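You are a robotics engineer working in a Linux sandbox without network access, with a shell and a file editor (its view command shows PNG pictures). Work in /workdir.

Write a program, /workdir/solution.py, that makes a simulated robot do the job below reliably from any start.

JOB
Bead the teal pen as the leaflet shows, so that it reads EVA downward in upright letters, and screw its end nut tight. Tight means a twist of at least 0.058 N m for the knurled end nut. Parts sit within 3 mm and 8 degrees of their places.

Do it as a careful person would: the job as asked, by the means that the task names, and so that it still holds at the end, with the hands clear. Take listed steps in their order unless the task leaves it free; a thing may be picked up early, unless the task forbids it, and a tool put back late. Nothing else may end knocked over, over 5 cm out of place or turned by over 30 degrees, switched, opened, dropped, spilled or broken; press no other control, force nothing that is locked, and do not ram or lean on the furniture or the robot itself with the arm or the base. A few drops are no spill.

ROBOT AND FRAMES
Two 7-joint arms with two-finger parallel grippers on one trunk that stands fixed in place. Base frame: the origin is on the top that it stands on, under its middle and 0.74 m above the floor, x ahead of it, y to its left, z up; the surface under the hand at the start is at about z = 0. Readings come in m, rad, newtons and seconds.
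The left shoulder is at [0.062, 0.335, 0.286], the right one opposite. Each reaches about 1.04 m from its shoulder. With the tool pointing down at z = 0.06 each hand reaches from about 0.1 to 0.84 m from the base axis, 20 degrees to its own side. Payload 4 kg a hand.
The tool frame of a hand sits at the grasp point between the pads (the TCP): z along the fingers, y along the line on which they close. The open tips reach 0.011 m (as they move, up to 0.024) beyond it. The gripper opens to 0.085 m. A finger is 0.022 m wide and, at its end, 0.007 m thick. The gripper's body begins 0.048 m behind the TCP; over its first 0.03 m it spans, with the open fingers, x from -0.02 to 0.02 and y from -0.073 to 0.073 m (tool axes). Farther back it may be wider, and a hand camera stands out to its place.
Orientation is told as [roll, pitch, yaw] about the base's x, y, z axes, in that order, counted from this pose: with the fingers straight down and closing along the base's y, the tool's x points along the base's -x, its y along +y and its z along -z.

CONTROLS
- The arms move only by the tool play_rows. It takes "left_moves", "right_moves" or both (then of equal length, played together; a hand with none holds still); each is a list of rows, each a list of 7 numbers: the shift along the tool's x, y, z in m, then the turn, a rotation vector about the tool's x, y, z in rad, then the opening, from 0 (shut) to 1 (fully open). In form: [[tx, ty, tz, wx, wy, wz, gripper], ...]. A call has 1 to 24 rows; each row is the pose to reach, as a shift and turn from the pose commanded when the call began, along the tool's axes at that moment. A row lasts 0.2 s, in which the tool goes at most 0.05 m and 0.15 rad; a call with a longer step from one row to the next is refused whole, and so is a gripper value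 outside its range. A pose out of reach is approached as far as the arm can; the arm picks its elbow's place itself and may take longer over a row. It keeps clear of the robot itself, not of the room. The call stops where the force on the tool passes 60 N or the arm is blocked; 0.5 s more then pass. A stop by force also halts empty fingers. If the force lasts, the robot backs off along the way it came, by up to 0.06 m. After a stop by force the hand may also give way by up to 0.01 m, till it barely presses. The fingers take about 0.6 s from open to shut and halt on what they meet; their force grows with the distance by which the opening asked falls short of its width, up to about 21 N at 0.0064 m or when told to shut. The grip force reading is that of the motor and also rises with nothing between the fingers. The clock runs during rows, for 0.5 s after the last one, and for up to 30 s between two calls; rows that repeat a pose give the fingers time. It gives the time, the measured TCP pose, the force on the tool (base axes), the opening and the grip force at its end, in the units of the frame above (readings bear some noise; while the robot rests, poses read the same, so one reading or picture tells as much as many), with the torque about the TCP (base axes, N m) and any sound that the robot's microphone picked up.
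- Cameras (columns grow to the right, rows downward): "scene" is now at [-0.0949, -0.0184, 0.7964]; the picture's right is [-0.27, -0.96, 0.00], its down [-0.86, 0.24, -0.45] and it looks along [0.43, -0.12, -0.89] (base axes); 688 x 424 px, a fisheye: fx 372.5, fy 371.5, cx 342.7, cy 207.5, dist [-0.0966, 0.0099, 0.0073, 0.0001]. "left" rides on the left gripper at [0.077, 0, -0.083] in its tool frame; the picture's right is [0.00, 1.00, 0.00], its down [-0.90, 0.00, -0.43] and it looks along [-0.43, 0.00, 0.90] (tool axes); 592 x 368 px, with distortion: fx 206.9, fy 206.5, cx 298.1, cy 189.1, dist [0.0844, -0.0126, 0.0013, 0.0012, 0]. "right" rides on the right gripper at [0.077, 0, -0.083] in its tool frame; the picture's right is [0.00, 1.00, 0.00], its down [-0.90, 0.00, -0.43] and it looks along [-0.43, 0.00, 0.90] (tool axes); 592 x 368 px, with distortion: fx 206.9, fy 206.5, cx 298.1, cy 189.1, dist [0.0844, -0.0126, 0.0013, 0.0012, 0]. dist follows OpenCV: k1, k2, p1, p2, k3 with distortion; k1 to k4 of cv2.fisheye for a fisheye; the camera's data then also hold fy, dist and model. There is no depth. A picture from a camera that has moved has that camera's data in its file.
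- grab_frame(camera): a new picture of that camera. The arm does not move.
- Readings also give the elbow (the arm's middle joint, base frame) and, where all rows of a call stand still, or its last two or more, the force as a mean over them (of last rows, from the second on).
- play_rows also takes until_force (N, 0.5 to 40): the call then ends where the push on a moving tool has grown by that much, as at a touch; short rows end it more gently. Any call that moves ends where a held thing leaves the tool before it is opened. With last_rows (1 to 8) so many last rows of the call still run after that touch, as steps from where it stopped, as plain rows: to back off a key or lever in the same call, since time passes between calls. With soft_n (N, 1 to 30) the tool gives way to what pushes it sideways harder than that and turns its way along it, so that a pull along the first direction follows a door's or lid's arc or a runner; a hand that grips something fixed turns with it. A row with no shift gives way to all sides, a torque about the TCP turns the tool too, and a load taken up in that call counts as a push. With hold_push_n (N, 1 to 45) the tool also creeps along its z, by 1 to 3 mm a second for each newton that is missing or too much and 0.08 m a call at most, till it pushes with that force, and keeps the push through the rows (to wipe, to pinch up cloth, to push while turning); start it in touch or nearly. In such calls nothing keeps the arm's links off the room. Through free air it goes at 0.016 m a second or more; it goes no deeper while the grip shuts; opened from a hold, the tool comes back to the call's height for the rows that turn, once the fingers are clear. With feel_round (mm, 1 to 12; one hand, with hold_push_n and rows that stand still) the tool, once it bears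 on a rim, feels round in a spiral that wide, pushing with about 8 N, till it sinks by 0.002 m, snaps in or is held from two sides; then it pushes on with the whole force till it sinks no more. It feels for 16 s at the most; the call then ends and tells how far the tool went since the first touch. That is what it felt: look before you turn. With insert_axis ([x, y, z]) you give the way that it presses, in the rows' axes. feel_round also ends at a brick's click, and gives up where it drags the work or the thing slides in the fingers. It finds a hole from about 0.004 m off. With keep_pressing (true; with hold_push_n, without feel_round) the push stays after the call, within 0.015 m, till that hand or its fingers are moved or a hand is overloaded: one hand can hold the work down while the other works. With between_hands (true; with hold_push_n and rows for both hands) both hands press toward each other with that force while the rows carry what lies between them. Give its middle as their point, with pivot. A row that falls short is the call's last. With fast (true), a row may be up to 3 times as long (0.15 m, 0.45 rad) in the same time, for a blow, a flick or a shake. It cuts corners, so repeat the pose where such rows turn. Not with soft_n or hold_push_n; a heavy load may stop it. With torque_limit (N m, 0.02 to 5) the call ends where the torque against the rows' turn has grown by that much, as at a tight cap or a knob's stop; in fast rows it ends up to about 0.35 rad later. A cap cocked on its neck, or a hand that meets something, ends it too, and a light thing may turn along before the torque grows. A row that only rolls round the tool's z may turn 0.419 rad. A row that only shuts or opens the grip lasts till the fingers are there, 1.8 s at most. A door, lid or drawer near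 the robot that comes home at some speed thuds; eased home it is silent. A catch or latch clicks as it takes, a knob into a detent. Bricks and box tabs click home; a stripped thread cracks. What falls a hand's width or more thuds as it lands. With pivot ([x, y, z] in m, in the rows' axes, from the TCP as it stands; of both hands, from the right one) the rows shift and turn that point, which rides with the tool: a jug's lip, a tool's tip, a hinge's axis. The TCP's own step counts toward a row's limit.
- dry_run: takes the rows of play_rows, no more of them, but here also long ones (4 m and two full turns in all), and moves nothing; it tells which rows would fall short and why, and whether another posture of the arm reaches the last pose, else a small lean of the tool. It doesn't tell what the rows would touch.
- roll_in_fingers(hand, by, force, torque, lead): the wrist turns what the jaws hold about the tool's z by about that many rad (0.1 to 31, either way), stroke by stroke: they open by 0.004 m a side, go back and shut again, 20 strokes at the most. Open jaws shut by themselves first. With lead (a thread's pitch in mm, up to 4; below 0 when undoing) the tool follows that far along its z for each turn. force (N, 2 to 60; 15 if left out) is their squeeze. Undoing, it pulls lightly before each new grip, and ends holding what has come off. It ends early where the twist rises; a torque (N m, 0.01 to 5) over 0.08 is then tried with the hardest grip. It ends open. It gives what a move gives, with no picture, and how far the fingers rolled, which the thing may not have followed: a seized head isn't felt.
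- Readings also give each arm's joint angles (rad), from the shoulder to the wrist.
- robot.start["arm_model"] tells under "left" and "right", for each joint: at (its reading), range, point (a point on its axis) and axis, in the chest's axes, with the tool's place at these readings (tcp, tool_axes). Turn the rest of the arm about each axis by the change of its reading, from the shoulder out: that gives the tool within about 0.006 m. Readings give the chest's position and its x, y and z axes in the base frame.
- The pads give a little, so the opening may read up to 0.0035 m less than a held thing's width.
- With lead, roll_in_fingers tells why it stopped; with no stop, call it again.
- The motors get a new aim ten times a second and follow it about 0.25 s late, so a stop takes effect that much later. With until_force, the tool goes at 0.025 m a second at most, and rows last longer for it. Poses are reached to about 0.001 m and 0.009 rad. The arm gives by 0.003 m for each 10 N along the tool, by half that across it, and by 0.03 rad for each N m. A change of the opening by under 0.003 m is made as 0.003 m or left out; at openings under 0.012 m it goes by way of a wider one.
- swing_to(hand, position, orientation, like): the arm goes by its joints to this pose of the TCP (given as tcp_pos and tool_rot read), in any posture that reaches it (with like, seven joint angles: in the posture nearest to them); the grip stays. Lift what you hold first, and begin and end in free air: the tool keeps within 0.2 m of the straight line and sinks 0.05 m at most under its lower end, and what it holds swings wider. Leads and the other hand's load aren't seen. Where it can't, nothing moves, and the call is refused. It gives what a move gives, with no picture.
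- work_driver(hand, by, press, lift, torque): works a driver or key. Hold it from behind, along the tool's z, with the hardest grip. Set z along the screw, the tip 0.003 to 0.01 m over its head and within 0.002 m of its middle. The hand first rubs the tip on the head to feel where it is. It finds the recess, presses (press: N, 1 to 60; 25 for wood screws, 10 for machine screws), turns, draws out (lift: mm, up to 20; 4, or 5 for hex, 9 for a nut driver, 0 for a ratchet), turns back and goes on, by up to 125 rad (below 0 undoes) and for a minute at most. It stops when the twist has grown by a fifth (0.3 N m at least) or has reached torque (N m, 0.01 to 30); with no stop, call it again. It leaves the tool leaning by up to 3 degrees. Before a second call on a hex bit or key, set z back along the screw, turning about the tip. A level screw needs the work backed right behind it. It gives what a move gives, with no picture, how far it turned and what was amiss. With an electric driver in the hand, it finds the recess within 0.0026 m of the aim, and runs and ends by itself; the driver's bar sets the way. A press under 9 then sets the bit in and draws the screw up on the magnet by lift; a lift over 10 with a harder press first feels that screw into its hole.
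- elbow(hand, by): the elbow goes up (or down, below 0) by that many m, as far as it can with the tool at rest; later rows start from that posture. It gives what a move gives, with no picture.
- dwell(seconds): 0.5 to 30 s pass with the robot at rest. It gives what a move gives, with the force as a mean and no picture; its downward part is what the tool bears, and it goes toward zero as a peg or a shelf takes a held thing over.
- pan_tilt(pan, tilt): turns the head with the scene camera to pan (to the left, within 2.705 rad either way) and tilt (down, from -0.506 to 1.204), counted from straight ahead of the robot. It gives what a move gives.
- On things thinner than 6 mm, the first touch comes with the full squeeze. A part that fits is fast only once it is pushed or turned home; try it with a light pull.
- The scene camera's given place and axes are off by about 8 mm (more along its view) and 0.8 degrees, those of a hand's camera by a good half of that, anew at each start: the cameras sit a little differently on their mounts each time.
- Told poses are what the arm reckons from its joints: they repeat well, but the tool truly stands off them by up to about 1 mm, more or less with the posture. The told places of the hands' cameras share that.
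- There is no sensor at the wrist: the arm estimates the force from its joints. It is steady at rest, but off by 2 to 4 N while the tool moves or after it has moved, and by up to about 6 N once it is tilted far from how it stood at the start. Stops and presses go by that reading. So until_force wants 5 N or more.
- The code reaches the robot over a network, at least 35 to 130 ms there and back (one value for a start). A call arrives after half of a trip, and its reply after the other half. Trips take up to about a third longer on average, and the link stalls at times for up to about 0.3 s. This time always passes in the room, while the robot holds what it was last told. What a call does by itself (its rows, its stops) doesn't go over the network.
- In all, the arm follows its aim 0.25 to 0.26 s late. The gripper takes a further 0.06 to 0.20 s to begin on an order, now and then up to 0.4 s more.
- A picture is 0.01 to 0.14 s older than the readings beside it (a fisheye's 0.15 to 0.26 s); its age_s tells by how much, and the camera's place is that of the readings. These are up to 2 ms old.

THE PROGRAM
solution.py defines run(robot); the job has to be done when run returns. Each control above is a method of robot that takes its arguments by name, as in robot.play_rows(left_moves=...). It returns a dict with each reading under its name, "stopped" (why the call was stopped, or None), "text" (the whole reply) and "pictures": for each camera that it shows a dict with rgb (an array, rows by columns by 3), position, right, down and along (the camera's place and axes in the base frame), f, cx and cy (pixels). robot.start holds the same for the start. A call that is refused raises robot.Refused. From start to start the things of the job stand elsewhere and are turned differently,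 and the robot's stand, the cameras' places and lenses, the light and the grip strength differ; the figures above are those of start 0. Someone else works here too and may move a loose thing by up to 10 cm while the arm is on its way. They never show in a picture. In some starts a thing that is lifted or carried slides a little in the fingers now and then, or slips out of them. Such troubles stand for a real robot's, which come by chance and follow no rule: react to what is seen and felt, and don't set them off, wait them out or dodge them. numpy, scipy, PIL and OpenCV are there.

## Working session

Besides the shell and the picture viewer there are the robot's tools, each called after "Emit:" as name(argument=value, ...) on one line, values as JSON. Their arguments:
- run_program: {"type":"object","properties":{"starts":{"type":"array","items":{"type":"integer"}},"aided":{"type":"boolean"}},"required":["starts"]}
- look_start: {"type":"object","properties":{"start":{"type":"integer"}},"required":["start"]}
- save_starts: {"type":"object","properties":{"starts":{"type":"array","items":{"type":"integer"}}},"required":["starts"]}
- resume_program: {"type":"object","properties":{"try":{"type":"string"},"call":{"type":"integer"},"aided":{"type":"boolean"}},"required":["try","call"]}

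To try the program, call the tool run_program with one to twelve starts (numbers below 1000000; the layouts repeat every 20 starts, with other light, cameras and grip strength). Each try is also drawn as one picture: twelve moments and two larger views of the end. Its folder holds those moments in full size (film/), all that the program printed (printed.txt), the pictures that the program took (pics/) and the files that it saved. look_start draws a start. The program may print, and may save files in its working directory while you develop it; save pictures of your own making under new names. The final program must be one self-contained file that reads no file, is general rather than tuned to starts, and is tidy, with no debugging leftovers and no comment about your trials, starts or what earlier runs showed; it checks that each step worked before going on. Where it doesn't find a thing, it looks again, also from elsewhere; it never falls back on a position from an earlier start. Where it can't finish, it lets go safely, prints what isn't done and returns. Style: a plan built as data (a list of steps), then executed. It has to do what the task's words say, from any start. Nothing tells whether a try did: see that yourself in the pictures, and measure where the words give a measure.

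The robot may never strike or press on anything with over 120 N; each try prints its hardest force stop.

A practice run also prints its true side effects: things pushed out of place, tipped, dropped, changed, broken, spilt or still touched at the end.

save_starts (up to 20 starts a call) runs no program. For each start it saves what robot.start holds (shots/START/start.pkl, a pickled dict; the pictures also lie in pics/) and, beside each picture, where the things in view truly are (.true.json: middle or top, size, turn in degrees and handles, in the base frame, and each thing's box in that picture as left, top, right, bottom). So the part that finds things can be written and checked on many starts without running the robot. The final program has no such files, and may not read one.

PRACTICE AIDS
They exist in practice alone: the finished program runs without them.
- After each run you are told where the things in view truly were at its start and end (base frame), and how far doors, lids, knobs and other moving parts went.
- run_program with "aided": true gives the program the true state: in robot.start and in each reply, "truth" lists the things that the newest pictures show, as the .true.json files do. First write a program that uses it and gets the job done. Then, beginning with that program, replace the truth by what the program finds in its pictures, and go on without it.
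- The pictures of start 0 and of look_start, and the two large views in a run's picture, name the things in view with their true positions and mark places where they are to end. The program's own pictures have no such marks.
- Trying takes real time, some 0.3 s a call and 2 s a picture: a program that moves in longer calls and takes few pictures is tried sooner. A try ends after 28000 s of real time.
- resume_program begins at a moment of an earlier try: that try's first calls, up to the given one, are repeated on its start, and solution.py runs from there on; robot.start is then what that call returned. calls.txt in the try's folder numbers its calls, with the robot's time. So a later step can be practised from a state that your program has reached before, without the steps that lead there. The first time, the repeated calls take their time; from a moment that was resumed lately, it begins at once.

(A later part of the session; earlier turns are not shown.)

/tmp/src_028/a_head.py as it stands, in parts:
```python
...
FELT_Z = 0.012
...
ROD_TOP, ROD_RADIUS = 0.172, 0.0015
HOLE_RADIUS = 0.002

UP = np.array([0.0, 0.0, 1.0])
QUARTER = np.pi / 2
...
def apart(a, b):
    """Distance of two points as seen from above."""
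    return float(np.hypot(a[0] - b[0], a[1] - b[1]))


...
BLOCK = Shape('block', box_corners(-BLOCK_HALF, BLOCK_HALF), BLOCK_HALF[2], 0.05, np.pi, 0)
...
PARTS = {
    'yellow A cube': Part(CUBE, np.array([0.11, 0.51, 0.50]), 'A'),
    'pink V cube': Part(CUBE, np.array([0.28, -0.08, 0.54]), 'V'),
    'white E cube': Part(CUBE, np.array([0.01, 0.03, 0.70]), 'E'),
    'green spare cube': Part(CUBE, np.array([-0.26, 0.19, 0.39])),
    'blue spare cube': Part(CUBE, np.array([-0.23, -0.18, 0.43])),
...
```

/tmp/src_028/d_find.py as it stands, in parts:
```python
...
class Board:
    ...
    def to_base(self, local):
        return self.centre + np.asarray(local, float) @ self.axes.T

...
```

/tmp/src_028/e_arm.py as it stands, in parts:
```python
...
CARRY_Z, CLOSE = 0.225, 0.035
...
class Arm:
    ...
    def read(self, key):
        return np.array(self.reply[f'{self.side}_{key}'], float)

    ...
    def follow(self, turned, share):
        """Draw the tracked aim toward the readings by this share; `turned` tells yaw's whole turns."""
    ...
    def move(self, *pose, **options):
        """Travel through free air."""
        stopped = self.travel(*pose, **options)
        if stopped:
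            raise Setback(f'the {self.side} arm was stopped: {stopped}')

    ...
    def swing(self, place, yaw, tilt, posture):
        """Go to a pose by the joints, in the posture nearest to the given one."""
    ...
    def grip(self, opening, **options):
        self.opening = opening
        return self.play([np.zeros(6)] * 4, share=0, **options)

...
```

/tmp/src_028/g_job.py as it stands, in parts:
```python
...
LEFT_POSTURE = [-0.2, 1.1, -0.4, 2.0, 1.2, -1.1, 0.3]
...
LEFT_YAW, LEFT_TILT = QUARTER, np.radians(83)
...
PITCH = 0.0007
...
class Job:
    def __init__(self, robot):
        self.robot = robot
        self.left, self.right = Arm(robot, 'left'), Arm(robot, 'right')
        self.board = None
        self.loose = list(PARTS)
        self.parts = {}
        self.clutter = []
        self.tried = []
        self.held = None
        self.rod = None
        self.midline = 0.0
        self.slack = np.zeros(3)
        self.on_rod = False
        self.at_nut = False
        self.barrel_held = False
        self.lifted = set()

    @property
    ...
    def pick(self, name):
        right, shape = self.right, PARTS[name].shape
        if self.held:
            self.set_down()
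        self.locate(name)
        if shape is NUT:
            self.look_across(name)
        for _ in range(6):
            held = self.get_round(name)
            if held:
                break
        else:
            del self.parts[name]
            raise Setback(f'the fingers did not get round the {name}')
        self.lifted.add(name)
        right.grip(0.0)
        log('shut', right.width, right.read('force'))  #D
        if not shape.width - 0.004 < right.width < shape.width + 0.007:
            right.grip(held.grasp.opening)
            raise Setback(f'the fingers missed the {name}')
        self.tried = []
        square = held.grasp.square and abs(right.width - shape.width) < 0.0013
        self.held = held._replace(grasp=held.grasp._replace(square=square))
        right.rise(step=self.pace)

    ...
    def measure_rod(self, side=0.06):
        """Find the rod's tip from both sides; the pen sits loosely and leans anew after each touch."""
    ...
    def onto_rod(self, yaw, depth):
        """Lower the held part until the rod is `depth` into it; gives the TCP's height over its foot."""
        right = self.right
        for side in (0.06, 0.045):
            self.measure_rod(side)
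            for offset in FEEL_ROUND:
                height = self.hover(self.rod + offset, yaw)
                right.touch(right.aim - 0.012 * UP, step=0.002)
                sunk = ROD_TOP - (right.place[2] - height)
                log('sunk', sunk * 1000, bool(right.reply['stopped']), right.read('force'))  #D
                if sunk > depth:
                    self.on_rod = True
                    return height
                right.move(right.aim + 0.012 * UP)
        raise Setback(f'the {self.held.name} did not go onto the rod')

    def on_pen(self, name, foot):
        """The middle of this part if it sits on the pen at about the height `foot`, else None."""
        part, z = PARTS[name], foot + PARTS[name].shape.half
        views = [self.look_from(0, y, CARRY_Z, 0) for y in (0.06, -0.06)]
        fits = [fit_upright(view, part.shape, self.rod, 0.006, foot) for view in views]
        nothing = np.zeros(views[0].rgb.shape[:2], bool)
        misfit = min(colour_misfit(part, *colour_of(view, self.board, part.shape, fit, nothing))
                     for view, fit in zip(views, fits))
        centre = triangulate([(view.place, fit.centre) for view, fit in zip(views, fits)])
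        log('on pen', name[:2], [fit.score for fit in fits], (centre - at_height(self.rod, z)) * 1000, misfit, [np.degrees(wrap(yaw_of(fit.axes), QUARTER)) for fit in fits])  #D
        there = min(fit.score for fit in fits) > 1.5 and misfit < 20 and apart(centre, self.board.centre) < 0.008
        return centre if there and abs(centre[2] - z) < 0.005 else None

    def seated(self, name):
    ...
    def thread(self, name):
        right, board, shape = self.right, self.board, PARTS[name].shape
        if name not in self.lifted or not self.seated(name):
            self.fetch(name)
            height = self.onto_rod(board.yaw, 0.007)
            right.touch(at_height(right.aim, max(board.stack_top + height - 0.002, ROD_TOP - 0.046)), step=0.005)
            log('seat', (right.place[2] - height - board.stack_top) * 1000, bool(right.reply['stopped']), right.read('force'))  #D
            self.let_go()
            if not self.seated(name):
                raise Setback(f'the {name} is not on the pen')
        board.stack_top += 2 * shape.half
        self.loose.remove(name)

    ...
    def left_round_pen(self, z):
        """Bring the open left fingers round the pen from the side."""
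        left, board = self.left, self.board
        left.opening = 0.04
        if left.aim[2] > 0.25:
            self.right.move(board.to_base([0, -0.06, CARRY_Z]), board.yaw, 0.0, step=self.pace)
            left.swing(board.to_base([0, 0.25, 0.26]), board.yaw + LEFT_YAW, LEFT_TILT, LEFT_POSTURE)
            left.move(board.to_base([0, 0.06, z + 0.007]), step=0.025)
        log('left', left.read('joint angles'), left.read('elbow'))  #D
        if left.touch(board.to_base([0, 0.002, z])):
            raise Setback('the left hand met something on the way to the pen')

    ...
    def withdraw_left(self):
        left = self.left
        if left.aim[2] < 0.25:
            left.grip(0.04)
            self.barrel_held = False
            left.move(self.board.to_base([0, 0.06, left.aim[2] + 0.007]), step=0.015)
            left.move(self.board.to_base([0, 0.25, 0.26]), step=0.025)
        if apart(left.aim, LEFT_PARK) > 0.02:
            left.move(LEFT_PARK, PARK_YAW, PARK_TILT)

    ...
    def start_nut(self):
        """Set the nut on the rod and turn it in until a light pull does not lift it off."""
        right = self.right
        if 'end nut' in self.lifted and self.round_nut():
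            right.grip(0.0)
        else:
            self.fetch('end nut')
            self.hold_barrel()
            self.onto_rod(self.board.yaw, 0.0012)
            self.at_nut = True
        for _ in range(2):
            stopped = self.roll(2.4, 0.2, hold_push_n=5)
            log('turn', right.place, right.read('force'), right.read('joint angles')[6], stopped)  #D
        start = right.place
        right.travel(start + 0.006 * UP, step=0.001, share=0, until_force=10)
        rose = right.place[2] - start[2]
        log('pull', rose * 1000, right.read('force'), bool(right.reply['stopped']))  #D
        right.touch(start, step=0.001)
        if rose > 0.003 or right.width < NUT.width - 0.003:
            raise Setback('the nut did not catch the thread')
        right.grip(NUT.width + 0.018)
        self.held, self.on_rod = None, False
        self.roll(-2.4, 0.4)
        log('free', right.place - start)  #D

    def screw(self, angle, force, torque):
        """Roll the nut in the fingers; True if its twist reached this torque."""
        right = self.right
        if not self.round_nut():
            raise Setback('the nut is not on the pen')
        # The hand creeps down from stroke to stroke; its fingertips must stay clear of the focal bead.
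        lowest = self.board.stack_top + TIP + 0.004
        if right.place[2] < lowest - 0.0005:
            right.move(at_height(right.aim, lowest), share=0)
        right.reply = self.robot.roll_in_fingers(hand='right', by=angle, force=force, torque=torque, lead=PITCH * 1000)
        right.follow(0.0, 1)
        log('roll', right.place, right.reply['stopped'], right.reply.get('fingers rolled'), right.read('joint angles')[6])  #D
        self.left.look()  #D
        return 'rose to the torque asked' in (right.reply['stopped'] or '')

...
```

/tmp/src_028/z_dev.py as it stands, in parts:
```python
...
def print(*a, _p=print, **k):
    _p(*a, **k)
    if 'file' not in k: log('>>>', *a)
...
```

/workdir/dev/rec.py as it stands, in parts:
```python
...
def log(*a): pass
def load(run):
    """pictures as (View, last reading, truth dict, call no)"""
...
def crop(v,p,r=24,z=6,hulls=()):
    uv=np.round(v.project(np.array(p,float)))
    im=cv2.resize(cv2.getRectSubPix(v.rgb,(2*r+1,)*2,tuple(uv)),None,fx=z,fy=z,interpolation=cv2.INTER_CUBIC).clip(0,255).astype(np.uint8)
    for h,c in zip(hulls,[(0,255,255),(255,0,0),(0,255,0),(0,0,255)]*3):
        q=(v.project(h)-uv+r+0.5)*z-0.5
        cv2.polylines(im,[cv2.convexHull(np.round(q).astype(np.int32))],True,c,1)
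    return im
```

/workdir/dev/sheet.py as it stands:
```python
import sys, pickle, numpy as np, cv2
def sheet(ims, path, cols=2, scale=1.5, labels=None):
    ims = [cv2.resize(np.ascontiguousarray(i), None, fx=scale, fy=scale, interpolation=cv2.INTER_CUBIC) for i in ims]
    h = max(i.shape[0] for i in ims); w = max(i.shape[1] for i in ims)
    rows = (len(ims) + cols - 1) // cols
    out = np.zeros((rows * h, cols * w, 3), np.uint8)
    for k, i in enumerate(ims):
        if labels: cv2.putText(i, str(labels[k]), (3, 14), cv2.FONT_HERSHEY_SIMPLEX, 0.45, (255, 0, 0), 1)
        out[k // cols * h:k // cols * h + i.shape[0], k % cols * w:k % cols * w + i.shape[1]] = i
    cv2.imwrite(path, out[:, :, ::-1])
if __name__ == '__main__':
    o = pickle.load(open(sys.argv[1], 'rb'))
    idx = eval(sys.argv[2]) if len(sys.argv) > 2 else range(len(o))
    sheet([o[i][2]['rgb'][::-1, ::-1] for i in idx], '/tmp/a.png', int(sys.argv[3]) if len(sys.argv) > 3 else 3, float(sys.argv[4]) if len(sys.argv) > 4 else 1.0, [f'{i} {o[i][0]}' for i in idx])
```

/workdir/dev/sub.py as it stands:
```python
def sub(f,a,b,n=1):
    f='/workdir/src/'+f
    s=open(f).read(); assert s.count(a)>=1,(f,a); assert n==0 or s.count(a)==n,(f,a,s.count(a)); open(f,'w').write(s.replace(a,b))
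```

View /tmp/s.png

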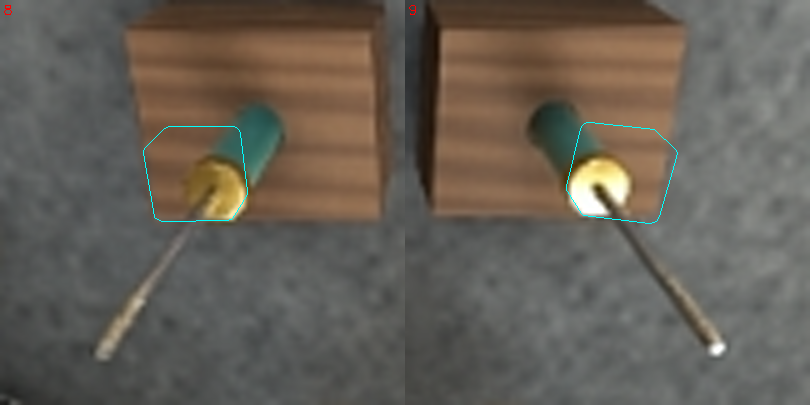

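```bash
cd /workdir; cat > /tmp/a9.py <<'EOF'
exec(open('/workdir/dev/rec.py').read())
import re,os
full={n[:2]:n for n in PARTS}; key={'ye':'yellow','pi':'pink','wh':'white','pu':'purple','en':'knurled'}
res={}
for run in sorted(os.listdir('runs')):
    if run[:3] not in ('026','028'): continue
    P,rec=load(run)
    for l in open(f'runs/{run}/log.txt'):
        m=re.match(r'c\d+ p(\d+) t\d+ on pen (\w\w) \[(.*?)\] \[(.*?)\] (\S+)',l)
        if not m: continue
        p=int(m[1]); T={**P[p-1][2],**P[p][2]}; k=key[m[2]]
        on=k in T and T[k]['centre'][2]>0.1 and apart(T[k]['centre'],T['grey']['centre'])<0.01
        s=list(map(float,m[3].split())); d=np.array(list(map(float,m[4].split())))
        if on and abs(d[2])>10: continue
        res.setdefault((m[2],on),[]).append([min(s),np.hypot(*d[:2]),d[2],float(m[5])])
for k in sorted(res):
    a=np.array(res[k]); print(k,len(a),'score',np.percentile(a[:,0],[0,10,50,100]),'lat',np.percentile(a[:,1],[0,50,90,100]),'z',np.percentile(a[:,2],[0,50,100]),'misfit',np.percentile(a[:,3],[0,50,90,100]))
EOF
python3 /tmp/a9.py
```

```text
('en', False) 20 score [1.55 1.57 1.62 1.79] lat [1.1  2.03 4.45 5.02] z [-19.96 -18.73 -16.33] misfit [26.15 29.07 31.   31.  ]
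('en', True) 27 score [1.95 2.11 2.21 2.41] lat [0.08 1.93 3.88 5.72] z [-2.5   0.2   2.98] misfit [0.03 1.75 2.76 4.67]
('pi', False) 3 score [1.92 1.94 2.01 2.05] lat [0.28 0.95 1.48 1.62] z [-17.43 -16.74 -16.4 ] misfit [25.03 25.05 25.17 25.2 ]
('pi', True) 23 score [1.82 1.98 2.19 2.52] lat [0.23 0.83 1.64 3.1 ] z [-1.33  0.21  1.23] misfit [0.   0.11 0.78 2.59]
('pu', False) 15 score [1.51 1.62 1.68 1.76] lat [1.91 8.4  8.82 8.9 ] z [-20.08 -19.32 -18.15] misfit [25.3 31.  31.  31. ]
('pu', True) 21 score [2.01 2.09 2.28 2.53] lat [0.11 1.1  2.34 2.93] z [-0.89 -0.01  0.86] misfit [0.36 1.68 3.79 5.13]
('wh', False) 11 score [1.5  1.76 2.05 2.2 ] lat [0.22 0.7  1.68 2.12] z [-19.3  -18.85 -17.25] misfit [ 8.59 21.78 25.04 25.13]
('wh', True) 23 score [1.65 1.79 2.07 2.43] lat [0.35 1.18 2.01 3.41] z [-0.4   0.14  1.25] misfit [0.02 0.26 1.5  2.28]
('ye', False) 3 score [1.51 1.53 1.59 1.59] lat [7.71 7.78 8.14 8.23] z [2.53 4.05 5.82] misfit [ 5.34 10.82 12.4  12.8 ]
('ye', True) 23 score [1.95 2.18 2.37 2.81] lat [0.09 0.87 1.69 1.82] z [-0.99  0.02  1.19] misfit [0.24 1.29 2.74 4.5 ]
```

```bash
cd /workdir; cat > /tmp/e5.py <<'EOF'
exec(open('/workdir/dev/sub.py').read())
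sub('g_job.py', "        self.lifted = set()\n", "        self.offered = set()\n")
sub('g_job.py', "        self.lifted.add(name)\n", "")
sub('g_job.py', "if name not in self.lifted or", "if name not in self.offered or")
sub('g_job.py', "if 'end nut' in self.lifted and", "if 'end nut' in self.offered and")
sub('g_job.py', '''            self.measure_rod(side)
''', '''            self.measure_rod(side)
            self.offered.add(self.held.name)
''')
sub('g_job.py', '''        there = min(fit.score for fit in fits) > 1.5 and misfit < 20 and apart(centre, self.board.centre) < 0.008
        return centre if there and abs(centre[2] - z) < 0.005 else None
''', '''        play = 0.0015 + PEN_LEAN * (z - FELT_Z - BLOCK.half)
        there = apart(centre, self.board.centre) < play and abs(centre[2] - z) < 0.005
        return centre if there and min(fit.score for fit in fits) > 1.5 and misfit < 14 else None
''')
sub('a_head.py', "HOLE_RADIUS = 0.002\n", "HOLE_RADIUS = 0.002\nPEN_LEAN = 0.058\n")
sub('g_job.py', '''        right.reply = self.robot.roll_in_fingers(hand='right', by=angle, force=force, torque=torque, lead=PITCH * 1000)
        right.follow(0.0, 1)
''', '''        wrist = right.read('joint angles')[6]
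        right.reply = self.robot.roll_in_fingers(hand='right', by=angle, force=force, torque=torque, lead=PITCH * 1000)
        right.follow(right.read('joint angles')[6] - wrist, 1)
''')
sub('g_job.py', '''        if left.aim[2] > 0.25:
            self.right.move(board.to_base([0, -0.06, CARRY_Z]), board.yaw, 0.0, step=self.pace)
            left.swing(board.to_base([0, 0.25, 0.26]), board.yaw + LEFT_YAW, LEFT_TILT, LEFT_POSTURE)
''', '''        if not self.left_near:
            self.right.move(board.to_base([0, -0.06, CARRY_Z]), board.yaw, 0.0, step=self.pace)
            left.swing(board.to_base([0, 0.25, 0.26]), board.yaw + LEFT_YAW, LEFT_TILT, LEFT_POSTURE)
            self.left_near = True
''')
sub('g_job.py', '''        if left.aim[2] < 0.25:
            left.grip(0.04)''', '''        if self.left_near:
            left.grip(0.04)''')
sub('g_job.py', '''            left.move(self.board.to_base([0, 0.25, 0.26]), step=0.025)
        if apart''', '''            left.move(self.board.to_base([0, 0.25, 0.26]), step=0.025)
            self.left_near = False
        if apart''')
sub('g_job.py', "        self.barrel_held = False\n        self.offered", "        self.left_near = False\n        self.barrel_held = False\n        self.offered")
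EOF
python3 /tmp/e5.py; python3 build.py; sed -n 133,200p runs/028_start107/log.txt | grep -v "letter\| nut [0-9]\|close\| at \|block" | cut -c1-180; grep -h " roll " runs/028_start1{06,09,10,11,12,15}/log.txt | cut -c1-130
```

```text
1567 lines
c230 p61 t302 stock gr0 bl0 en0 3
c239 p62 t317 grasp end nut [-3.40 0.00 0.00 0.03 1.00 0.00] [0.4115 -0.1421 0.0195]
c245 p63 t324 grasp end nut [-4.72 0.20 0.00 0.03 0.00 0.00] [0.4109 -0.1414 0.0189]
c251 p64 t329 grasp end nut [-3.93 0.00 0.00 0.03 1.00 0.00] [0.4116 -0.1413 0.0195]
c257 p65 t338 grasp end nut [-1.54 0.20 0.00 0.03 0.00 0.00] [0.4118 -0.1414 0.0189]
c262 p67 t342 shut 0.0137 [-2.50 -1.80 0.10]
c266 p67 t349    ! ['heard: thud', 'stopped in row 12 (right hand): the held thing left the tool; the commanded pose is now the measured one']
c266 p67 t349 >>> start the end nut: the right arm was stopped: the held thing left the tool
c271 p69 t354 on pen en [1.61 1.69] [3.57 -0.43 -17.42] 31 [0 0]
c273 p70 t355 stock gr0 bl0 en5 3
c282 p71 t366 grasp end nut [-2.25 -0.20 0.00 0.03 0.00 0.00] [0.2948 0.0353 0.0189]
c287 p73 t370 shut 0.0137 [-3.10 -0.70 2.40]
c293 p73 t382 set down [0.3689 0.1364 0.0392] [-4.19 -0.20 0.00 0.03 0.00 0.00]
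c301 p74 t396 stock gr0 bl0 en1 3
c305 p74 t402 grasp end nut [-1.03 -0.56 -0.00 0.03 0.00 1.31] [0.3696 0.1384 0.0195]
c310 p76 t407 shut 0.0137 [-1.00 -2.40 2.80]
c311 p76 t408    ! ['stopped in row 7 (right hand): the held thing left the tool; the commanded pose is now the measured one']
c311 p76 t408 >>> start the end nut: the right arm was stopped: the held thing left the tool
c318 p78 t416 on pen en [1.60 1.66] [4.44 0.14 -17.47] 31 [0 0]
c320 p79 t418 stock gr0 bl0 en0 3
c329 p80 t432 grasp end nut [-3.75 -0.56 -0.00 0.03 0.00 1.31] [0.3665 0.1545 0.0189]
c334 p82 t437 shut 0.0137 [-1.40 -1.80 1.20]
c338 p82 t443    ! ['heard: thud', 'stopped in row 7 (right hand): the held thing left the tool; the commanded pose is now the measured one']
c338 p82 t443 >>> start the end nut: the right arm was stopped: the held thing left the tool
c343 p84 t451 on pen en [1.60 1.67] [5.02 -0.10 -19.14] 31 [0 0]
c345 p85 t452 stock gr0 bl0 en0 3
c354 p86 t464 grasp end nut [-2.93 -0.56 -0.00 0.03 0.00 1.31] [0.3093 0.1305 0.0189]
c220 p58 t351 roll [0.3142 -0.0707 0.1942] None 7.994 -1.88
c222 p59 t393 roll [0.3143 -0.0712 0.1937] None 7.994 -0.489
c224 p60 t426 roll [0.3148 -0.0707 0.193] None 7.994 -2.042
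c227 p61 t464 roll [0.3145 -0.0704 0.1925] None 7.994 -3.056
c230 p62 t488 roll [0.3141 -0.0701 0.1938] the twist at the wrist rose to the torque asked for 0.838 -0.461
c232 p63 t501 roll [0.3141 -0.0701 0.1938] the twist at the wrist rose to the torque asked for 0.279 -0.88
c196 p52 t317 roll [0.3632 -0.0233 0.1921] None 7.994 -1.431
c199 p53 t353 roll [0.3633 -0.0233 0.1928] None 7.994 -2.967
c202 p54 t398 roll [0.3631 -0.0221 0.1926] None 7.994 -1.719
c205 p55 t434 roll [0.364 -0.023 0.1932] None 7.994 -3.058
c208 p56 t458 roll [0.3641 -0.0231 0.1936] the twist at the wrist rose to the torque asked for 0.489 -0.007
c210 p57 t471 roll [0.3645 -0.0232 0.1937] the twist at the wrist rose to the torque asked for 0.279 -0.394
c169 p48 t274 roll [0.3155 0.028 0.1962] None 7.994 -1.576
c171 p49 t308 roll [0.3155 0.0285 0.1956] None 7.994 -3.056
c173 p50 t352 roll [0.3157 0.0288 0.1946] None 7.994 -1.883
c175 p51 t397 roll [0.3152 0.0284 0.1945] None 7.994 -0.576
c177 p52 t412 roll [0.3158 0.029 0.1942] the twist at the wrist rose to the torque asked for 0.838 -0.471
c179 p53 t424 roll [0.316 0.0292 0.194] the twist at the wrist rose to the torque asked for 0.279 -0.833
c238 p60 t377 roll [0.3646 0.0326 0.194] None 7.994 -1.635
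c240 p61 t411 roll [0.3638 0.0324 0.1937] None 7.994 -3.067
c242 p62 t454 roll [0.364 0.0328 0.1934] None 7.994 -1.936
c245 p63 t500 roll [0.3651 0.032 0.1938] None 7.994 -0.52
c247 p64 t514 roll [0.3656 0.0321 0.1938] the twist at the wrist rose to the torque asked for 0.838 -0.469
c249 p65 t528 roll [0.3654 0.0318 0.1937] the twist at the wrist rose to the torque asked for 0.279 -0.841
c209 p52 t330 roll [0.3645 0.0298 0.1953] None 7.994 -1.635
c211 p53 t364 roll [0.365 0.0297 0.1939] None 7.994 -3.061
c213 p54 t408 roll [0.3644 0.0296 0.1931] None 7.994 -1.838
c216 p55 t454 roll [0.3648 0.0288 0.1927] None 7.994 -0.532
c219 p56 t469 roll [0.365 0.029 0.1944] the twist at the wrist rose to the torque asked for 0.768 -0.401
c221 p57 t482 roll [0.365 0.0289 0.1942] the twist at the wrist rose to the torque asked for 0.279 -0.717
c201 p50 t314 roll [0.3643 0.079 0.1965] None 7.994 -1.74
c203 p51 t357 roll [0.3651 0.0786 0.1953] None 7.994 -0.485
c205 p52 t390 roll [0.365 0.0785 0.1943] None 7.994 -2.025
c207 p53 t433 roll [0.3648 0.08 0.194] None 7.994 -0.775
c209 p54 t447 roll [0.3648 0.08 0.1939] the twist at the wrist rose to the torque asked for 0.506 -1.271
c211 p55 t460 roll [0.365 0.0801 0.1938] the twist at the wrist rose to the torque asked for 0.279 -1.616
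```

```bash
cd /workdir; grep -h "heard" runs/02[68]_*/log.txt | grep -o "heard: [a-z ,]*" | sort | uniq -c; cp -r src /tmp/src_029
```

```text
     26 heard: thud
```

Emit:
run_program(starts=[105,104,116,117,118,119,120,121,122,123,124,125], aided=true)

```text
start 105: the program ran to its end; ended at 550 s after 267 calls; force stops 0; side effects: none; picture: runs/029_start105/film.png
truly, at the start (base frame, m): yellow letter cube middle [0.414, -0.075, 0.02], turned -20.0 degrees; pink letter cube middle [0.416, 0.126, 0.02], turned -28.0 degrees; white letter cube middle [0.476, -0.173, 0.02], turned -113.0 degrees; purple focal bead middle [0.301, -0.036, 0.021], turned -129.0 degrees; knurled end nut middle [0.25, 0.143, 0.02], turned -52.0 degrees; teal pen middle [0.365, -0.07, 0.094], turned -90.0 degrees; green letter cube middle [0.405, 0.06, 0.02], turned -82.0 degrees; grey project board middle [0.365, -0.07, 0.027], turned -90.0 degrees; blue letter cube middle [0.415, -0.28, 0.02], turned -104.0 degrees; leaflet middle [0.624, -0.017, 0.133], turned -90.0 degrees
truly, at the end (base frame, m): yellow letter cube middle [0.366, -0.072, 0.108], turned 1.0 degrees; pink letter cube middle [0.366, -0.073, 0.124], turned 1.0 degrees; white letter cube middle [0.366, -0.073, 0.14], turned -89.0 degrees; purple focal bead middle [0.365, -0.073, 0.157], turned -98.0 degrees; knurled end nut middle [0.366, -0.074, 0.173], turned -30.0 degrees; teal pen middle [0.366, -0.071, 0.094], turned -88.0 degrees; grey project board middle [0.365, -0.07, 0.027], turned -90.0 degrees; green letter cube middle [0.405, 0.06, 0.02], turned -82.0 degrees; leaflet middle [0.624, -0.017, 0.133], turned -90.0 degrees; blue letter cube middle [0.415,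 -0.28, 0.02], turned -104.0 degrees
thread the A: the yellow A cube is no longer where it was seen
thread the focal bead: the right arm was stopped: the held thing left the tool
Done.

start 104: the program ran to its end; ended at 467 s after 199 calls; force stops 0; side effects: none; picture: runs/029_start104/film.png
truly, at the start (base frame, m): yellow letter cube middle [0.434, -0.161, 0.02], turned 138.0 degrees; pink letter cube middle [0.457, -0.082, 0.02], turned -81.0 degrees; white letter cube middle [0.368, -0.103, 0.02], turned -148.0 degrees; purple focal bead middle [0.267, 0.188, 0.021], turned -121.0 degrees; knurled end nut middle [0.263, 0.064, 0.02], turned 73.0 degrees; blue letter cube middle [0.415, -0.23, 0.02], turned -104.0 degrees; leaflet middle [0.623, -0.02, 0.133], turned -90.0 degrees; teal pen middle [0.365, -0.02, 0.094], turned -90.0 degrees; green letter cube middle [0.405, 0.11, 0.02], turned -82.0 degrees; grey project board middle [0.365, -0.02, 0.027], turned -90.0 degrees
truly, at the end (base frame, m): yellow letter cube middle [0.364, -0.022, 0.108], turned -179.0 degrees; pink letter cube middle [0.364, -0.023, 0.124], turned 1.0 degrees; white letter cube middle [0.364, -0.023, 0.14], turned 90.0 degrees; purple focal bead middle [0.364, -0.023, 0.157], turned -90.0 degrees; knurled end nut middle [0.364, -0.024, 0.173], turned 99.0 degrees; teal pen middle [0.364, -0.022, 0.094], turned -88.0 degrees; grey project board middle [0.365, -0.02, 0.027], turned -90.0 degrees; blue letter cube middle [0.415, -0.23, 0.02], turned -104.0 degrees; leaflet middle [0.623, -0.02, 0.133], turned -90.0 degrees; green letter cube middle [0.405, 0.11, 0.02], turned -82.0 degrees
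Done.

start 116: the program ran to its end; ended at 555 s after 270 calls; force stops 0; side effects: none; picture: runs/029_start116/film.png
truly, at the start (base frame, m): yellow letter cube middle [0.394, 0.123, 0.02], turned -136.0 degrees; pink letter cube middle [0.391, 0.157, 0.02], turned 159.0 degrees; white letter cube middle [0.358, -0.058, 0.02], turned 175.0 degrees; purple focal bead middle [0.179, -0.089, 0.021], turned -86.0 degrees; green letter cube middle [0.355, 0.11, 0.02], turned -82.0 degrees; teal pen middle [0.315, -0.02, 0.094], turned -90.0 degrees; leaflet middle [0.582, -0.033, 0.133], turned -90.0 degrees; blue letter cube middle [0.365, -0.23, 0.02], turned -104.0 degrees; grey project board middle [0.315, -0.02, 0.027], turned -90.0 degrees
truly, at the end (base frame, m): yellow letter cube middle [0.315, -0.022, 0.108], turned -91.0 degrees; pink letter cube middle [0.315, -0.022, 0.124], turned 180.0 degrees; white letter cube middle [0.315, -0.023, 0.14], turned -176.0 degrees; purple focal bead middle [0.315, -0.023, 0.157], turned -37.0 degrees; knurled end nut middle [0.316, -0.024, 0.173], turned 92.0 degrees; teal pen middle [0.315, -0.022, 0.094], turned -91.0 degrees; leaflet middle [0.582, -0.033, 0.133], turned -90.0 degrees; blue letter cube middle [0.365, -0.23, 0.02], turned -104.0 degrees; grey project board middle [0.315, -0.02, 0.027], turned -90.0 degrees; green letter cube middle [0.355, 0.11, 0.02], turned -82.0 degrees
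start the end nut: the end nut is no longer where it was seen
Done.

start 117: the program ran to its end; ended at 456 s after 207 calls; force stops 0; side effects: none; picture: runs/029_start117/film.png
truly, at the start (base frame, m): yellow letter cube middle [0.473, 0.041, 0.02], turned 27.0 degrees; pink letter cube middle [0.36, 0.295, 0.02], turned -151.0 degrees; white letter cube middle [0.465, 0.118, 0.02], turned -93.0 degrees; purple focal bead middle [0.314, 0.121, 0.021], turned -117.0 degrees; knurled end nut middle [0.265, -0.081, 0.02], turned 124.0 degrees; teal pen middle [0.365, 0.08, 0.094], turned -90.0 degrees; blue letter cube middle [0.415, -0.13, 0.02], turned -104.0 degrees; grey project board middle [0.365, 0.08, 0.027], turned -90.0 degrees; leaflet middle [0.623, 0.08, 0.133], turned -90.0 degrees; green letter cube middle [0.405, 0.21, 0.02], turned -82.0 degrees
truly, at the end (base frame, m): yellow letter cube middle [0.365, 0.078, 0.108], turned 91.0 degrees; pink letter cube middle [0.365, 0.078, 0.124], turned -89.0 degrees; white letter cube middle [0.365, 0.077, 0.14], turned -89.0 degrees; purple focal bead middle [0.365, 0.077, 0.157], turned -112.0 degrees; knurled end nut middle [0.364, 0.077, 0.173], turned 140.0 degrees; teal pen middle [0.365, 0.079, 0.094], turned -88.0 degrees; blue letter cube middle [0.415, -0.13, 0.02], turned -104.0 degrees; grey project board middle [0.365, 0.08, 0.027], turned -90.0 degrees; leaflet middle [0.623, 0.08, 0.133], turned -90.0 degrees
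Done.

start 118: the program ran to its end; ended at 828 s after 546 calls; force stops 0; side effects: none; picture: runs/029_start118/film.png
truly, at the start (base frame, m): yellow letter cube middle [0.359, -0.229, 0.02], turned 160.0 degrees; pink letter cube middle [0.374, 0.064, 0.02], turned 121.0 degrees; white letter cube middle [0.397, -0.237, 0.02], turned 71.0 degrees; purple focal bead middle [0.232, -0.251, 0.021], turned -74.0 degrees; knurled end nut middle [0.255, -0.072, 0.02], turned 160.0 degrees; leaflet middle [0.627, -0.082, 0.133], turned -90.0 degrees; teal pen middle [0.365, -0.12, 0.094], turned -90.0 degrees; green letter cube middle [0.405, 0.01, 0.02], turned -82.0 degrees; blue letter cube middle [0.415, -0.33, 0.02], turned -104.0 degrees; grey project board middle [0.365, -0.12, 0.027], turned -90.0 degrees
truly, at the end (base frame, m): yellow letter cube middle [0.363, -0.121, 0.108], turned -90.0 degrees; pink letter cube middle [0.363, -0.122, 0.124], turned 179.0 degrees; white letter cube middle [0.363, -0.122, 0.14], turned 89.0 degrees; purple focal bead middle [0.363, -0.122, 0.157], turned -44.0 degrees; knurled end nut middle [0.361, -0.104, 0.061], turned -147.0 degrees; teal pen middle [0.364, -0.121, 0.094], turned -90.0 degrees; green letter cube middle [0.405, 0.01, 0.02], turned -82.0 degrees; grey project board middle [0.365, -0.12, 0.027], turned -90.0 degrees; leaflet middle [0.627, -0.082, 0.133], turned -90.0 degrees; blue letter cube middle [0.415, -0.33, 0.02], turned -104.0 degrees
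thread the A: the right arm was stopped: the held thing left the tool
thread the A: the yellow A cube is no longer where it was seen
start the end nut: the right arm was stopped: the held thing left the tool
start the end nut: the right arm was stopped: the held thing left the tool
start the end nut: there is no room for the hand
start the end nut: there is no room for the hand
start the end nut: there is no room for the hand
start the end nut: there is no room for the hand
start the end nut: there is no room for the hand
start the end nut: there is no room for the hand
start the end nut: there is no room for the hand
start the end nut: there is no room for the hand
start the end nut: there is no room for the hand
start the end nut: there is no room for the hand
start the end nut: there is no room for the hand
start the end nut: there is no room for the hand
start the end nut: there is no room for the hand
Not done: start the end nut, run the nut down, tighten the nut, line up the letters, inspect the pen, take the hands clear

start 119: the program ran to its end; ended at 478 s after 223 calls; force stops 0; side effects: none; picture: runs/029_start119/film.png
truly, at the start (base frame, m): yellow letter cube middle [0.453, -0.127, 0.02], turned -120.0 degrees; pink letter cube middle [0.349, -0.043, 0.02], turned -127.0 degrees; white letter cube middle [0.456, 0.074, 0.02], turned -101.0 degrees; purple focal bead middle [0.279, 0.006, 0.021], turned 148.0 degrees; knurled end nut middle [0.227, 0.002, 0.02], turned 119.0 degrees; blue letter cube middle [0.415, -0.13, 0.02], turned -104.0 degrees; teal pen middle [0.365, 0.08, 0.094], turned -90.0 degrees; grey project board middle [0.365, 0.08, 0.027], turned -90.0 degrees; green letter cube middle [0.405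, 0.21, 0.02], turned -82.0 degrees; leaflet middle [0.638, 0.064, 0.133], turned -90.0 degrees
truly, at the end (base frame, m): yellow letter cube middle [0.365, 0.079, 0.108], turned -90.0 degrees; pink letter cube middle [0.365, 0.079, 0.124], turned -90.0 degrees; white letter cube middle [0.365, 0.079, 0.14], turned 90.0 degrees; purple focal bead middle [0.365, 0.079, 0.157], turned 176.0 degrees; knurled end nut middle [0.366, 0.079, 0.173], turned 143.0 degrees; teal pen middle [0.365, 0.079, 0.094], turned -89.0 degrees; blue letter cube middle [0.415, -0.13, 0.02], turned -104.0 degrees; grey project board middle [0.365, 0.08, 0.027], turned -90.0 degrees; leaflet middle [0.638, 0.064, 0.133], turned -90.0 degrees
thread the E: the right arm was stopped: the held thing left the tool
Done.

start 120: the program ran to its end; ended at 475 s after 222 calls; force stops 0; side effects: none; picture: runs/029_start120/film.png
truly, at the start (base frame, m): yellow letter cube middle [0.416, -0.077, 0.02], turned -18.0 degrees; pink letter cube middle [0.4, -0.038, 0.02], turned -103.0 degrees; white letter cube middle [0.395, 0.018, 0.02], turned -103.0 degrees; purple focal bead middle [0.19, -0.165, 0.021], turned -72.0 degrees; knurled end nut middle [0.204, 0.049, 0.02], turned -2.0 degrees; teal pen middle [0.315, -0.07, 0.094], turned -90.0 degrees; blue letter cube middle [0.365, -0.28, 0.02], turned -104.0 degrees; green letter cube middle [0.355, 0.06, 0.02], turned -82.0 degrees; leaflet middle [0.582, -0.064, 0.133], turned -91.0 degrees; grey project board middle [0.315, -0.07, 0.027], turned -90.0 degrees
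truly, at the end (base frame, m): yellow letter cube middle [0.314, -0.071, 0.108], turned 91.0 degrees; pink letter cube middle [0.315, -0.071, 0.124], turned 0.0 degrees; white letter cube middle [0.315, -0.072, 0.14], turned -91.0 degrees; purple focal bead middle [0.315, -0.072, 0.157], turned -43.0 degrees; knurled end nut middle [0.315, -0.073, 0.173], turned 21.0 degrees; teal pen middle [0.315, -0.071, 0.094], turned -90.0 degrees; leaflet middle [0.582, -0.064, 0.133], turned -91.0 degrees; grey project board middle [0.315, -0.07, 0.027], turned -90.0 degrees; green letter cube middle [0.355, 0.06, 0.02], turned -82.0 degrees; blue letter cube middle [0.365, -0.28, 0.02], turned -104.0 degrees
Done.

start 121: the program ran to its end; ended at 487 s after 216 calls; force stops 0; side effects: none; picture: runs/029_start121/film.png
truly, at the start (base frame, m): yellow letter cube middle [0.387, 0.105, 0.02], turned -149.0 degrees; pink letter cube middle [0.359, -0.136, 0.02], turned 61.0 degrees; white letter cube middle [0.285, -0.014, 0.02], turned -94.0 degrees; purple focal bead middle [0.256, 0.11, 0.021], turned 69.0 degrees; knurled end nut middle [0.213, 0.042, 0.02], turned -91.0 degrees; teal pen middle [0.315, -0.07, 0.094], turned -90.0 degrees; green letter cube middle [0.355, 0.06, 0.02], turned -82.0 degrees; blue letter cube middle [0.365, -0.28, 0.02], turned -104.0 degrees; grey project board middle [0.315, -0.07, 0.027], turned -90.0 degrees; leaflet middle [0.583, -0.06, 0.133], turned -92.0 degrees
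truly, at the end (base frame, m): yellow letter cube middle [0.313, -0.071, 0.108], turned -90.0 degrees; pink letter cube middle [0.313, -0.07, 0.124], turned -90.0 degrees; white letter cube middle [0.313, -0.07, 0.14], turned -90.0 degrees; purple focal bead middle [0.312, -0.071, 0.157], turned 100.0 degrees; knurled end nut middle [0.312, -0.071, 0.173], turned -68.0 degrees; teal pen middle [0.314, -0.07, 0.094], turned -88.0 degrees; leaflet middle [0.583, -0.06, 0.133], turned -92.0 degrees; grey project board middle [0.315, -0.07, 0.027], turned -90.0 degrees; green letter cube middle [0.355, 0.06, 0.02], turned -82.0 degrees; blue letter cube middle [0.365, -0.28, 0.02], turned -104.0 degrees
Done.

start 122: the program ran to its end; ended at 523 s after 250 calls; force stops 0; side effects: none; picture: runs/029_start122/film.png
truly, at the start (base frame, m): yellow letter cube middle [0.412, 0.056, 0.02], turned 175.0 degrees; pink letter cube middle [0.321, 0.081, 0.02], turned 123.0 degrees; white letter cube middle [0.446, -0.127, 0.02], turned -96.0 degrees; purple focal bead middle [0.291, 0.213, 0.021], turned 58.0 degrees; knurled end nut middle [0.23, -0.038, 0.02], turned -41.0 degrees; teal pen middle [0.365, 0.08, 0.094], turned -90.0 degrees; green letter cube middle [0.405, 0.21, 0.02], turned -82.0 degrees; leaflet middle [0.633, 0.098, 0.133], turned -90.0 degrees; blue letter cube middle [0.415, -0.13, 0.02], turned -104.0 degrees; grey project board middle [0.365, 0.08, 0.027], turned -90.0 degrees
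truly, at the end (base frame, m): yellow letter cube middle [0.365, 0.082, 0.108], turned -178.0 degrees; pink letter cube middle [0.365, 0.082, 0.124], turned 93.0 degrees; white letter cube middle [0.365, 0.082, 0.14], turned -87.0 degrees; purple focal bead middle [0.365, 0.082, 0.157], turned 86.0 degrees; knurled end nut middle [0.366, 0.083, 0.173], turned -19.0 degrees; teal pen middle [0.365, 0.081, 0.094], turned -87.0 degrees; blue letter cube middle [0.415, -0.13, 0.02], turned -104.0 degrees; grey project board middle [0.365, 0.08, 0.027], turned -90.0 degrees; leaflet middle [0.633, 0.098, 0.133], turned -90.0 degrees
Done.

start 123: the program ran to its end; ended at 440 s after 188 calls; force stops 0; side effects: none; picture: runs/029_start123/film.png
truly, at the start (base frame, m): yellow letter cube middle [0.278, 0.183, 0.02], turned -127.0 degrees; pink letter cube middle [0.407, 0.034, 0.02], turned 52.0 degrees; white letter cube middle [0.42, -0.071, 0.02], turned 169.0 degrees; purple focal bead middle [0.244, 0.121, 0.021], turned 89.0 degrees; blue letter cube middle [0.365, -0.18, 0.02], turned -104.0 degrees; leaflet middle [0.573, 0.03, 0.133], turned -90.0 degrees; teal pen middle [0.315, 0.03, 0.094], turned -90.0 degrees; green letter cube middle [0.355, 0.16, 0.02], turned -82.0 degrees; grey project board middle [0.315, 0.03, 0.027], turned -90.0 degrees
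truly, at the end (base frame, m): yellow letter cube middle [0.315, 0.029, 0.108], turned -90.0 degrees; pink letter cube middle [0.315, 0.029, 0.124], turned 179.0 degrees; white letter cube middle [0.315, 0.028, 0.14], turned 179.0 degrees; purple focal bead middle [0.315, 0.027, 0.157], turned 115.0 degrees; knurled end nut middle [0.314, 0.028, 0.173], turned 105.0 degrees; teal pen middle [0.315, 0.029, 0.094], turned -89.0 degrees; blue letter cube middle [0.365, -0.18, 0.02], turned -104.0 degrees; leaflet middle [0.573, 0.03, 0.133], turned -90.0 degrees; grey project board middle [0.315, 0.03, 0.027], turned -90.0 degrees; green letter cube middle [0.355, 0.16, 0.02], turned -82.0 degrees; second window handle middle [0.729, 0.506, 0.637], turned to 0.0 degrees (shut 0.0, open 90.0)
truly, parts that move: second window handle turns from 0 (shut) to 90 (open) degrees: 0 at the start, 0 to 0 on the way, 0 at the end
Done.

start 124: the program ran to its end; ended at 465 s after 195 calls; force stops 0; side effects: none; picture: runs/029_start124/film.png
truly, at the start (base frame, m): yellow letter cube middle [0.434, -0.161, 0.02], turned 138.0 degrees; pink letter cube middle [0.457, -0.082, 0.02], turned -81.0 degrees; white letter cube middle [0.368, -0.103, 0.02], turned -148.0 degrees; purple focal bead middle [0.267, 0.188, 0.021], turned -121.0 degrees; knurled end nut middle [0.263, 0.064, 0.02], turned 73.0 degrees; green letter cube middle [0.405, 0.11, 0.02], turned -82.0 degrees; teal pen middle [0.365, -0.02, 0.094], turned -90.0 degrees; blue letter cube middle [0.415, -0.23, 0.02], turned -104.0 degrees; leaflet middle [0.623, -0.02, 0.133], turned -90.0 degrees; grey project board middle [0.365, -0.02, 0.027], turned -90.0 degrees
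truly, at the end (base frame, m): yellow letter cube middle [0.365, -0.019, 0.108], turned 180.0 degrees; pink letter cube middle [0.365, -0.019, 0.124], turned -1.0 degrees; white letter cube middle [0.365, -0.018, 0.14], turned 89.0 degrees; purple focal bead middle [0.365, -0.018, 0.157], turned -93.0 degrees; knurled end nut middle [0.365, -0.019, 0.173], turned 98.0 degrees; teal pen middle [0.365, -0.019, 0.094], turned -90.0 degrees; grey project board middle [0.365, -0.02, 0.027], turned -90.0 degrees; blue letter cube middle [0.415, -0.23, 0.02], turned -104.0 degrees; leaflet middle [0.623, -0.02, 0.133], turned -90.0 degrees; green letter cube middle [0.405, 0.11, 0.02], turned -82.0 degrees
Done.

start 125: the program ran to its end; ended at 603 s after 301 calls; force stops 0; side effects: none; picture: runs/029_start125/film.png
truly, at the start (base frame, m): yellow letter cube middle [0.414, -0.075, 0.02], turned -20.0 degrees; pink letter cube middle [0.416, 0.126, 0.02], turned -28.0 degrees; white letter cube middle [0.476, -0.173, 0.02], turned -113.0 degrees; purple focal bead middle [0.301, -0.036, 0.021], turned -129.0 degrees; knurled end nut middle [0.25, 0.143, 0.02], turned -52.0 degrees; green letter cube middle [0.405, 0.06, 0.02], turned -82.0 degrees; teal pen middle [0.365, -0.07, 0.094], turned -90.0 degrees; blue letter cube middle [0.415, -0.28, 0.02], turned -104.0 degrees; leaflet middle [0.624, -0.017, 0.133], turned -90.0 degrees; grey project board middle [0.365, -0.07, 0.027], turned -90.0 degrees
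truly, at the end (base frame, m): yellow letter cube middle [0.366, -0.071, 0.108], turned 91.0 degrees; pink letter cube middle [0.366, -0.071, 0.124], turned 1.0 degrees; white letter cube middle [0.366, -0.071, 0.14], turned -90.0 degrees; purple focal bead middle [0.365, -0.071, 0.157], turned -67.0 degrees; knurled end nut middle [0.365, -0.071, 0.173], turned -23.0 degrees; teal pen middle [0.365, -0.071, 0.094], turned -89.0 degrees; grey project board middle [0.365, -0.07, 0.027], turned -90.0 degrees; green letter cube middle [0.405, 0.06, 0.02], turned -82.0 degrees; leaflet middle [0.624, -0.017, 0.133], turned -90.0 degrees; blue letter cube middle [0.415, -0.28, 0.02], turned -104.0 degrees
thread the A: the right arm was stopped: the held thing left the tool
thread the A: the right arm was stopped: the held thing left the tool
thread the A: the yellow A cube is no longer where it was seen
Done.
```

```bash
cd /workdir; grep -n "" runs/029_start118/log.txt | sed -n '/start the end nut: the right arm/,$p' | head -60 | cut -c1-190; cat > /tmp/a10.py <<'EOF'
exec(open('/workdir/dev/rec.py').read())
P,rec=load('029_start118')
ims=[crop(P[i][0],P[i][2]['knurled']['centre'] if 'knurled' in P[i][2] else [0.361,-0.104,0.061],40,4) for i in range(len(P)-9,len(P))]
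print(P[-1][2].get('knurled'))
sheet(ims,'/tmp/s.png',3,1,[str(i) for i in range(9)])
EOF
python3 /tmp/a10.py
```

```text
126:c212 p55 t279 >>> start the end nut: the right arm was stopped: the held thing left the tool
127:c215 p56 t282 block 1.79 [-0.0759 -0.4832]
128:c215 p56 t282 stock gr0 bl0 en0 3
129:c219 p57 t287 nut 1.913 2.079
130:c219 p57 t287 close 2.079 misfit 0.7292 moved [2.09 0.38] [34.68 90.00]
131:c225 p57 t295 grasp end nut [-2.54 -0.56 -0.00 0.03 0.00 1.31] [0.2337 -0.1143 0.0189]
132:c226 p58 t295 nut 1.855 1.993
133:c226 p58 t295 close 1.993 misfit 5.539 moved [0.6591 0.5611] [38.25 90.00]
134:c229 p59 t298 nut 1.512 1.903
135:c229 p59 t298 close 1.903 misfit 2.38 moved [0.3229 -0.1355] [37.81 90.00]
136:c229 p59 t298 at [-1.56 0.40 0.38]
137:c230 p59 t300 shut 0.0135 [-2.10 0.00 0.40]
138:c236 p59 t311 set down [0.3201 0.0504 0.0386] [-0.78 0.75 -0.00 0.03 0.00 1.31]
139:c243 p60 t322 block 1.788 [0.6336 -0.3226]
140:c243 p60 t322 stock gr0 bl0 en0 3
141:c247 p61 t327 nut 2.075 1.927
142:c247 p61 t327 close 2.075 misfit 1.458 moved [0.64 -1.34] [-0 0]
143:c251 p61 t333 grasp end nut [-0.52 0.00 0.00 0.03 1.00 0.00] [0.3097 0.0609 0.0195]
144:c252 p62 t333 nut 1.979 1.819
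145:c252 p62 t333 close 1.979 misfit 0.1885 moved [0.42 1.55] [-0 0]
146:c255 p63 t336 nut 2.073 1.651
147:c255 p63 t336 close 2.073 misfit 1.815 moved [-0.2723 0.2467] [-0 0]
148:c255 p63 t336 at [0.13 -0.75 -0.29]
149:c256 p63 t338 shut 0.014 [-1.50 -0.30 1.30]
150:c258 p63 t343    ! ['heard: thud', 'stopped in row 11 (right hand): the held thing left the tool; the commanded pose is now the measured one']
151:c258 p63 t343 >>> start the end nut: the right arm was stopped: the held thing left the tool
152:c261 p64 t346 block 1.74 [-0.2969 -0.2935]
153:c261 p64 t346 stock gr0 bl0 2
154:c264 p65 t352 block 1.744 [0.339 -0.1586]
155:c264 p65 t352 stock gr0 bl0 2
156:c266 p66 t357 block 1.91 [0.51 -0.73]
157:c266 p66 t357 stock bl0 1
158:c268 p67 t360 block 1.926 [0.0461 -0.4954]
159:c268 p67 t360 stock gr0 bl1 2
160:c270 p68 t363 block 1.743 [0.4508 0.2344]
161:c270 p68 t363 stock gr0 bl0 2
162:c279 p72 t374 astray 24 [(2.08, [0.361, -0.101, 0.062]), (2.1, [0.361, -0.101, 0.062]), (1.73, [0.361, -0.103, 0.062]), (1.71, [0.361, -0.103, 0.062])]
163:c279 p72 t374 >>> start the end nut: there is no room for the hand
164:c282 p73 t382 block 1.763 [0.2283 0.1448]
165:c282 p73 t382 stock gr0 bl0 2
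166:c285 p74 t388 block 1.755 [0.3361 -0.0112]
167:c285 p74 t388 stock gr0 bl0 2
168:c287 p75 t393 block 1.915 [0.61 -0.76]
169:c287 p75 t393 stock bl0 1
170:c289 p76 t396 block 1.909 [-0.0548 -0.2835]
171:c289 p76 t396 stock gr0 bl1 2
172:c291 p77 t398 block 1.732 [-0.4946 -0.0576]
173:c291 p77 t398 stock gr0 bl0 2
174:c300 p81 t408 astray 23 [(2.03, [0.361, -0.101, 0.062]), (2.05, [0.361, -0.101, 0.062]), (2.09, [0.361, -0.101, 0.062]), (2.11, [0.361, -0.101, 0.062])]
175:c300 p81 t408 >>> start the end nut: there is no room for the hand
176:c303 p82 t416 block 1.744 [0.4352 -0.3047]
177:c303 p82 t416 stock gr0 bl0 2
178:c306 p83 t422 block 1.737 [0.288 -0.1462]
179:c306 p83 t422 stock gr0 bl0 2
180:c308 p84 t427 block 1.918 [0.5338 -0.4623]
181:c308 p84 t427 stock bl0 1
182:c310 p85 t430 block 1.896 [-0.008 -0.4275]
183:c310 p85 t430 stock gr0 bl2 2
184:c312 p86 t433 block 1.742 [0.6777 0.2683]
185:c312 p86 t433 stock gr0 bl0 2
{'name': 'knurled end nut', 'centre': [0.361, -0.104, 0.061], 'size': [0.014, 0.014, 0.015], 'yaw': -147.0, 'tilt': 90, 'foot_top_z': [0.052, 0.069]}
```

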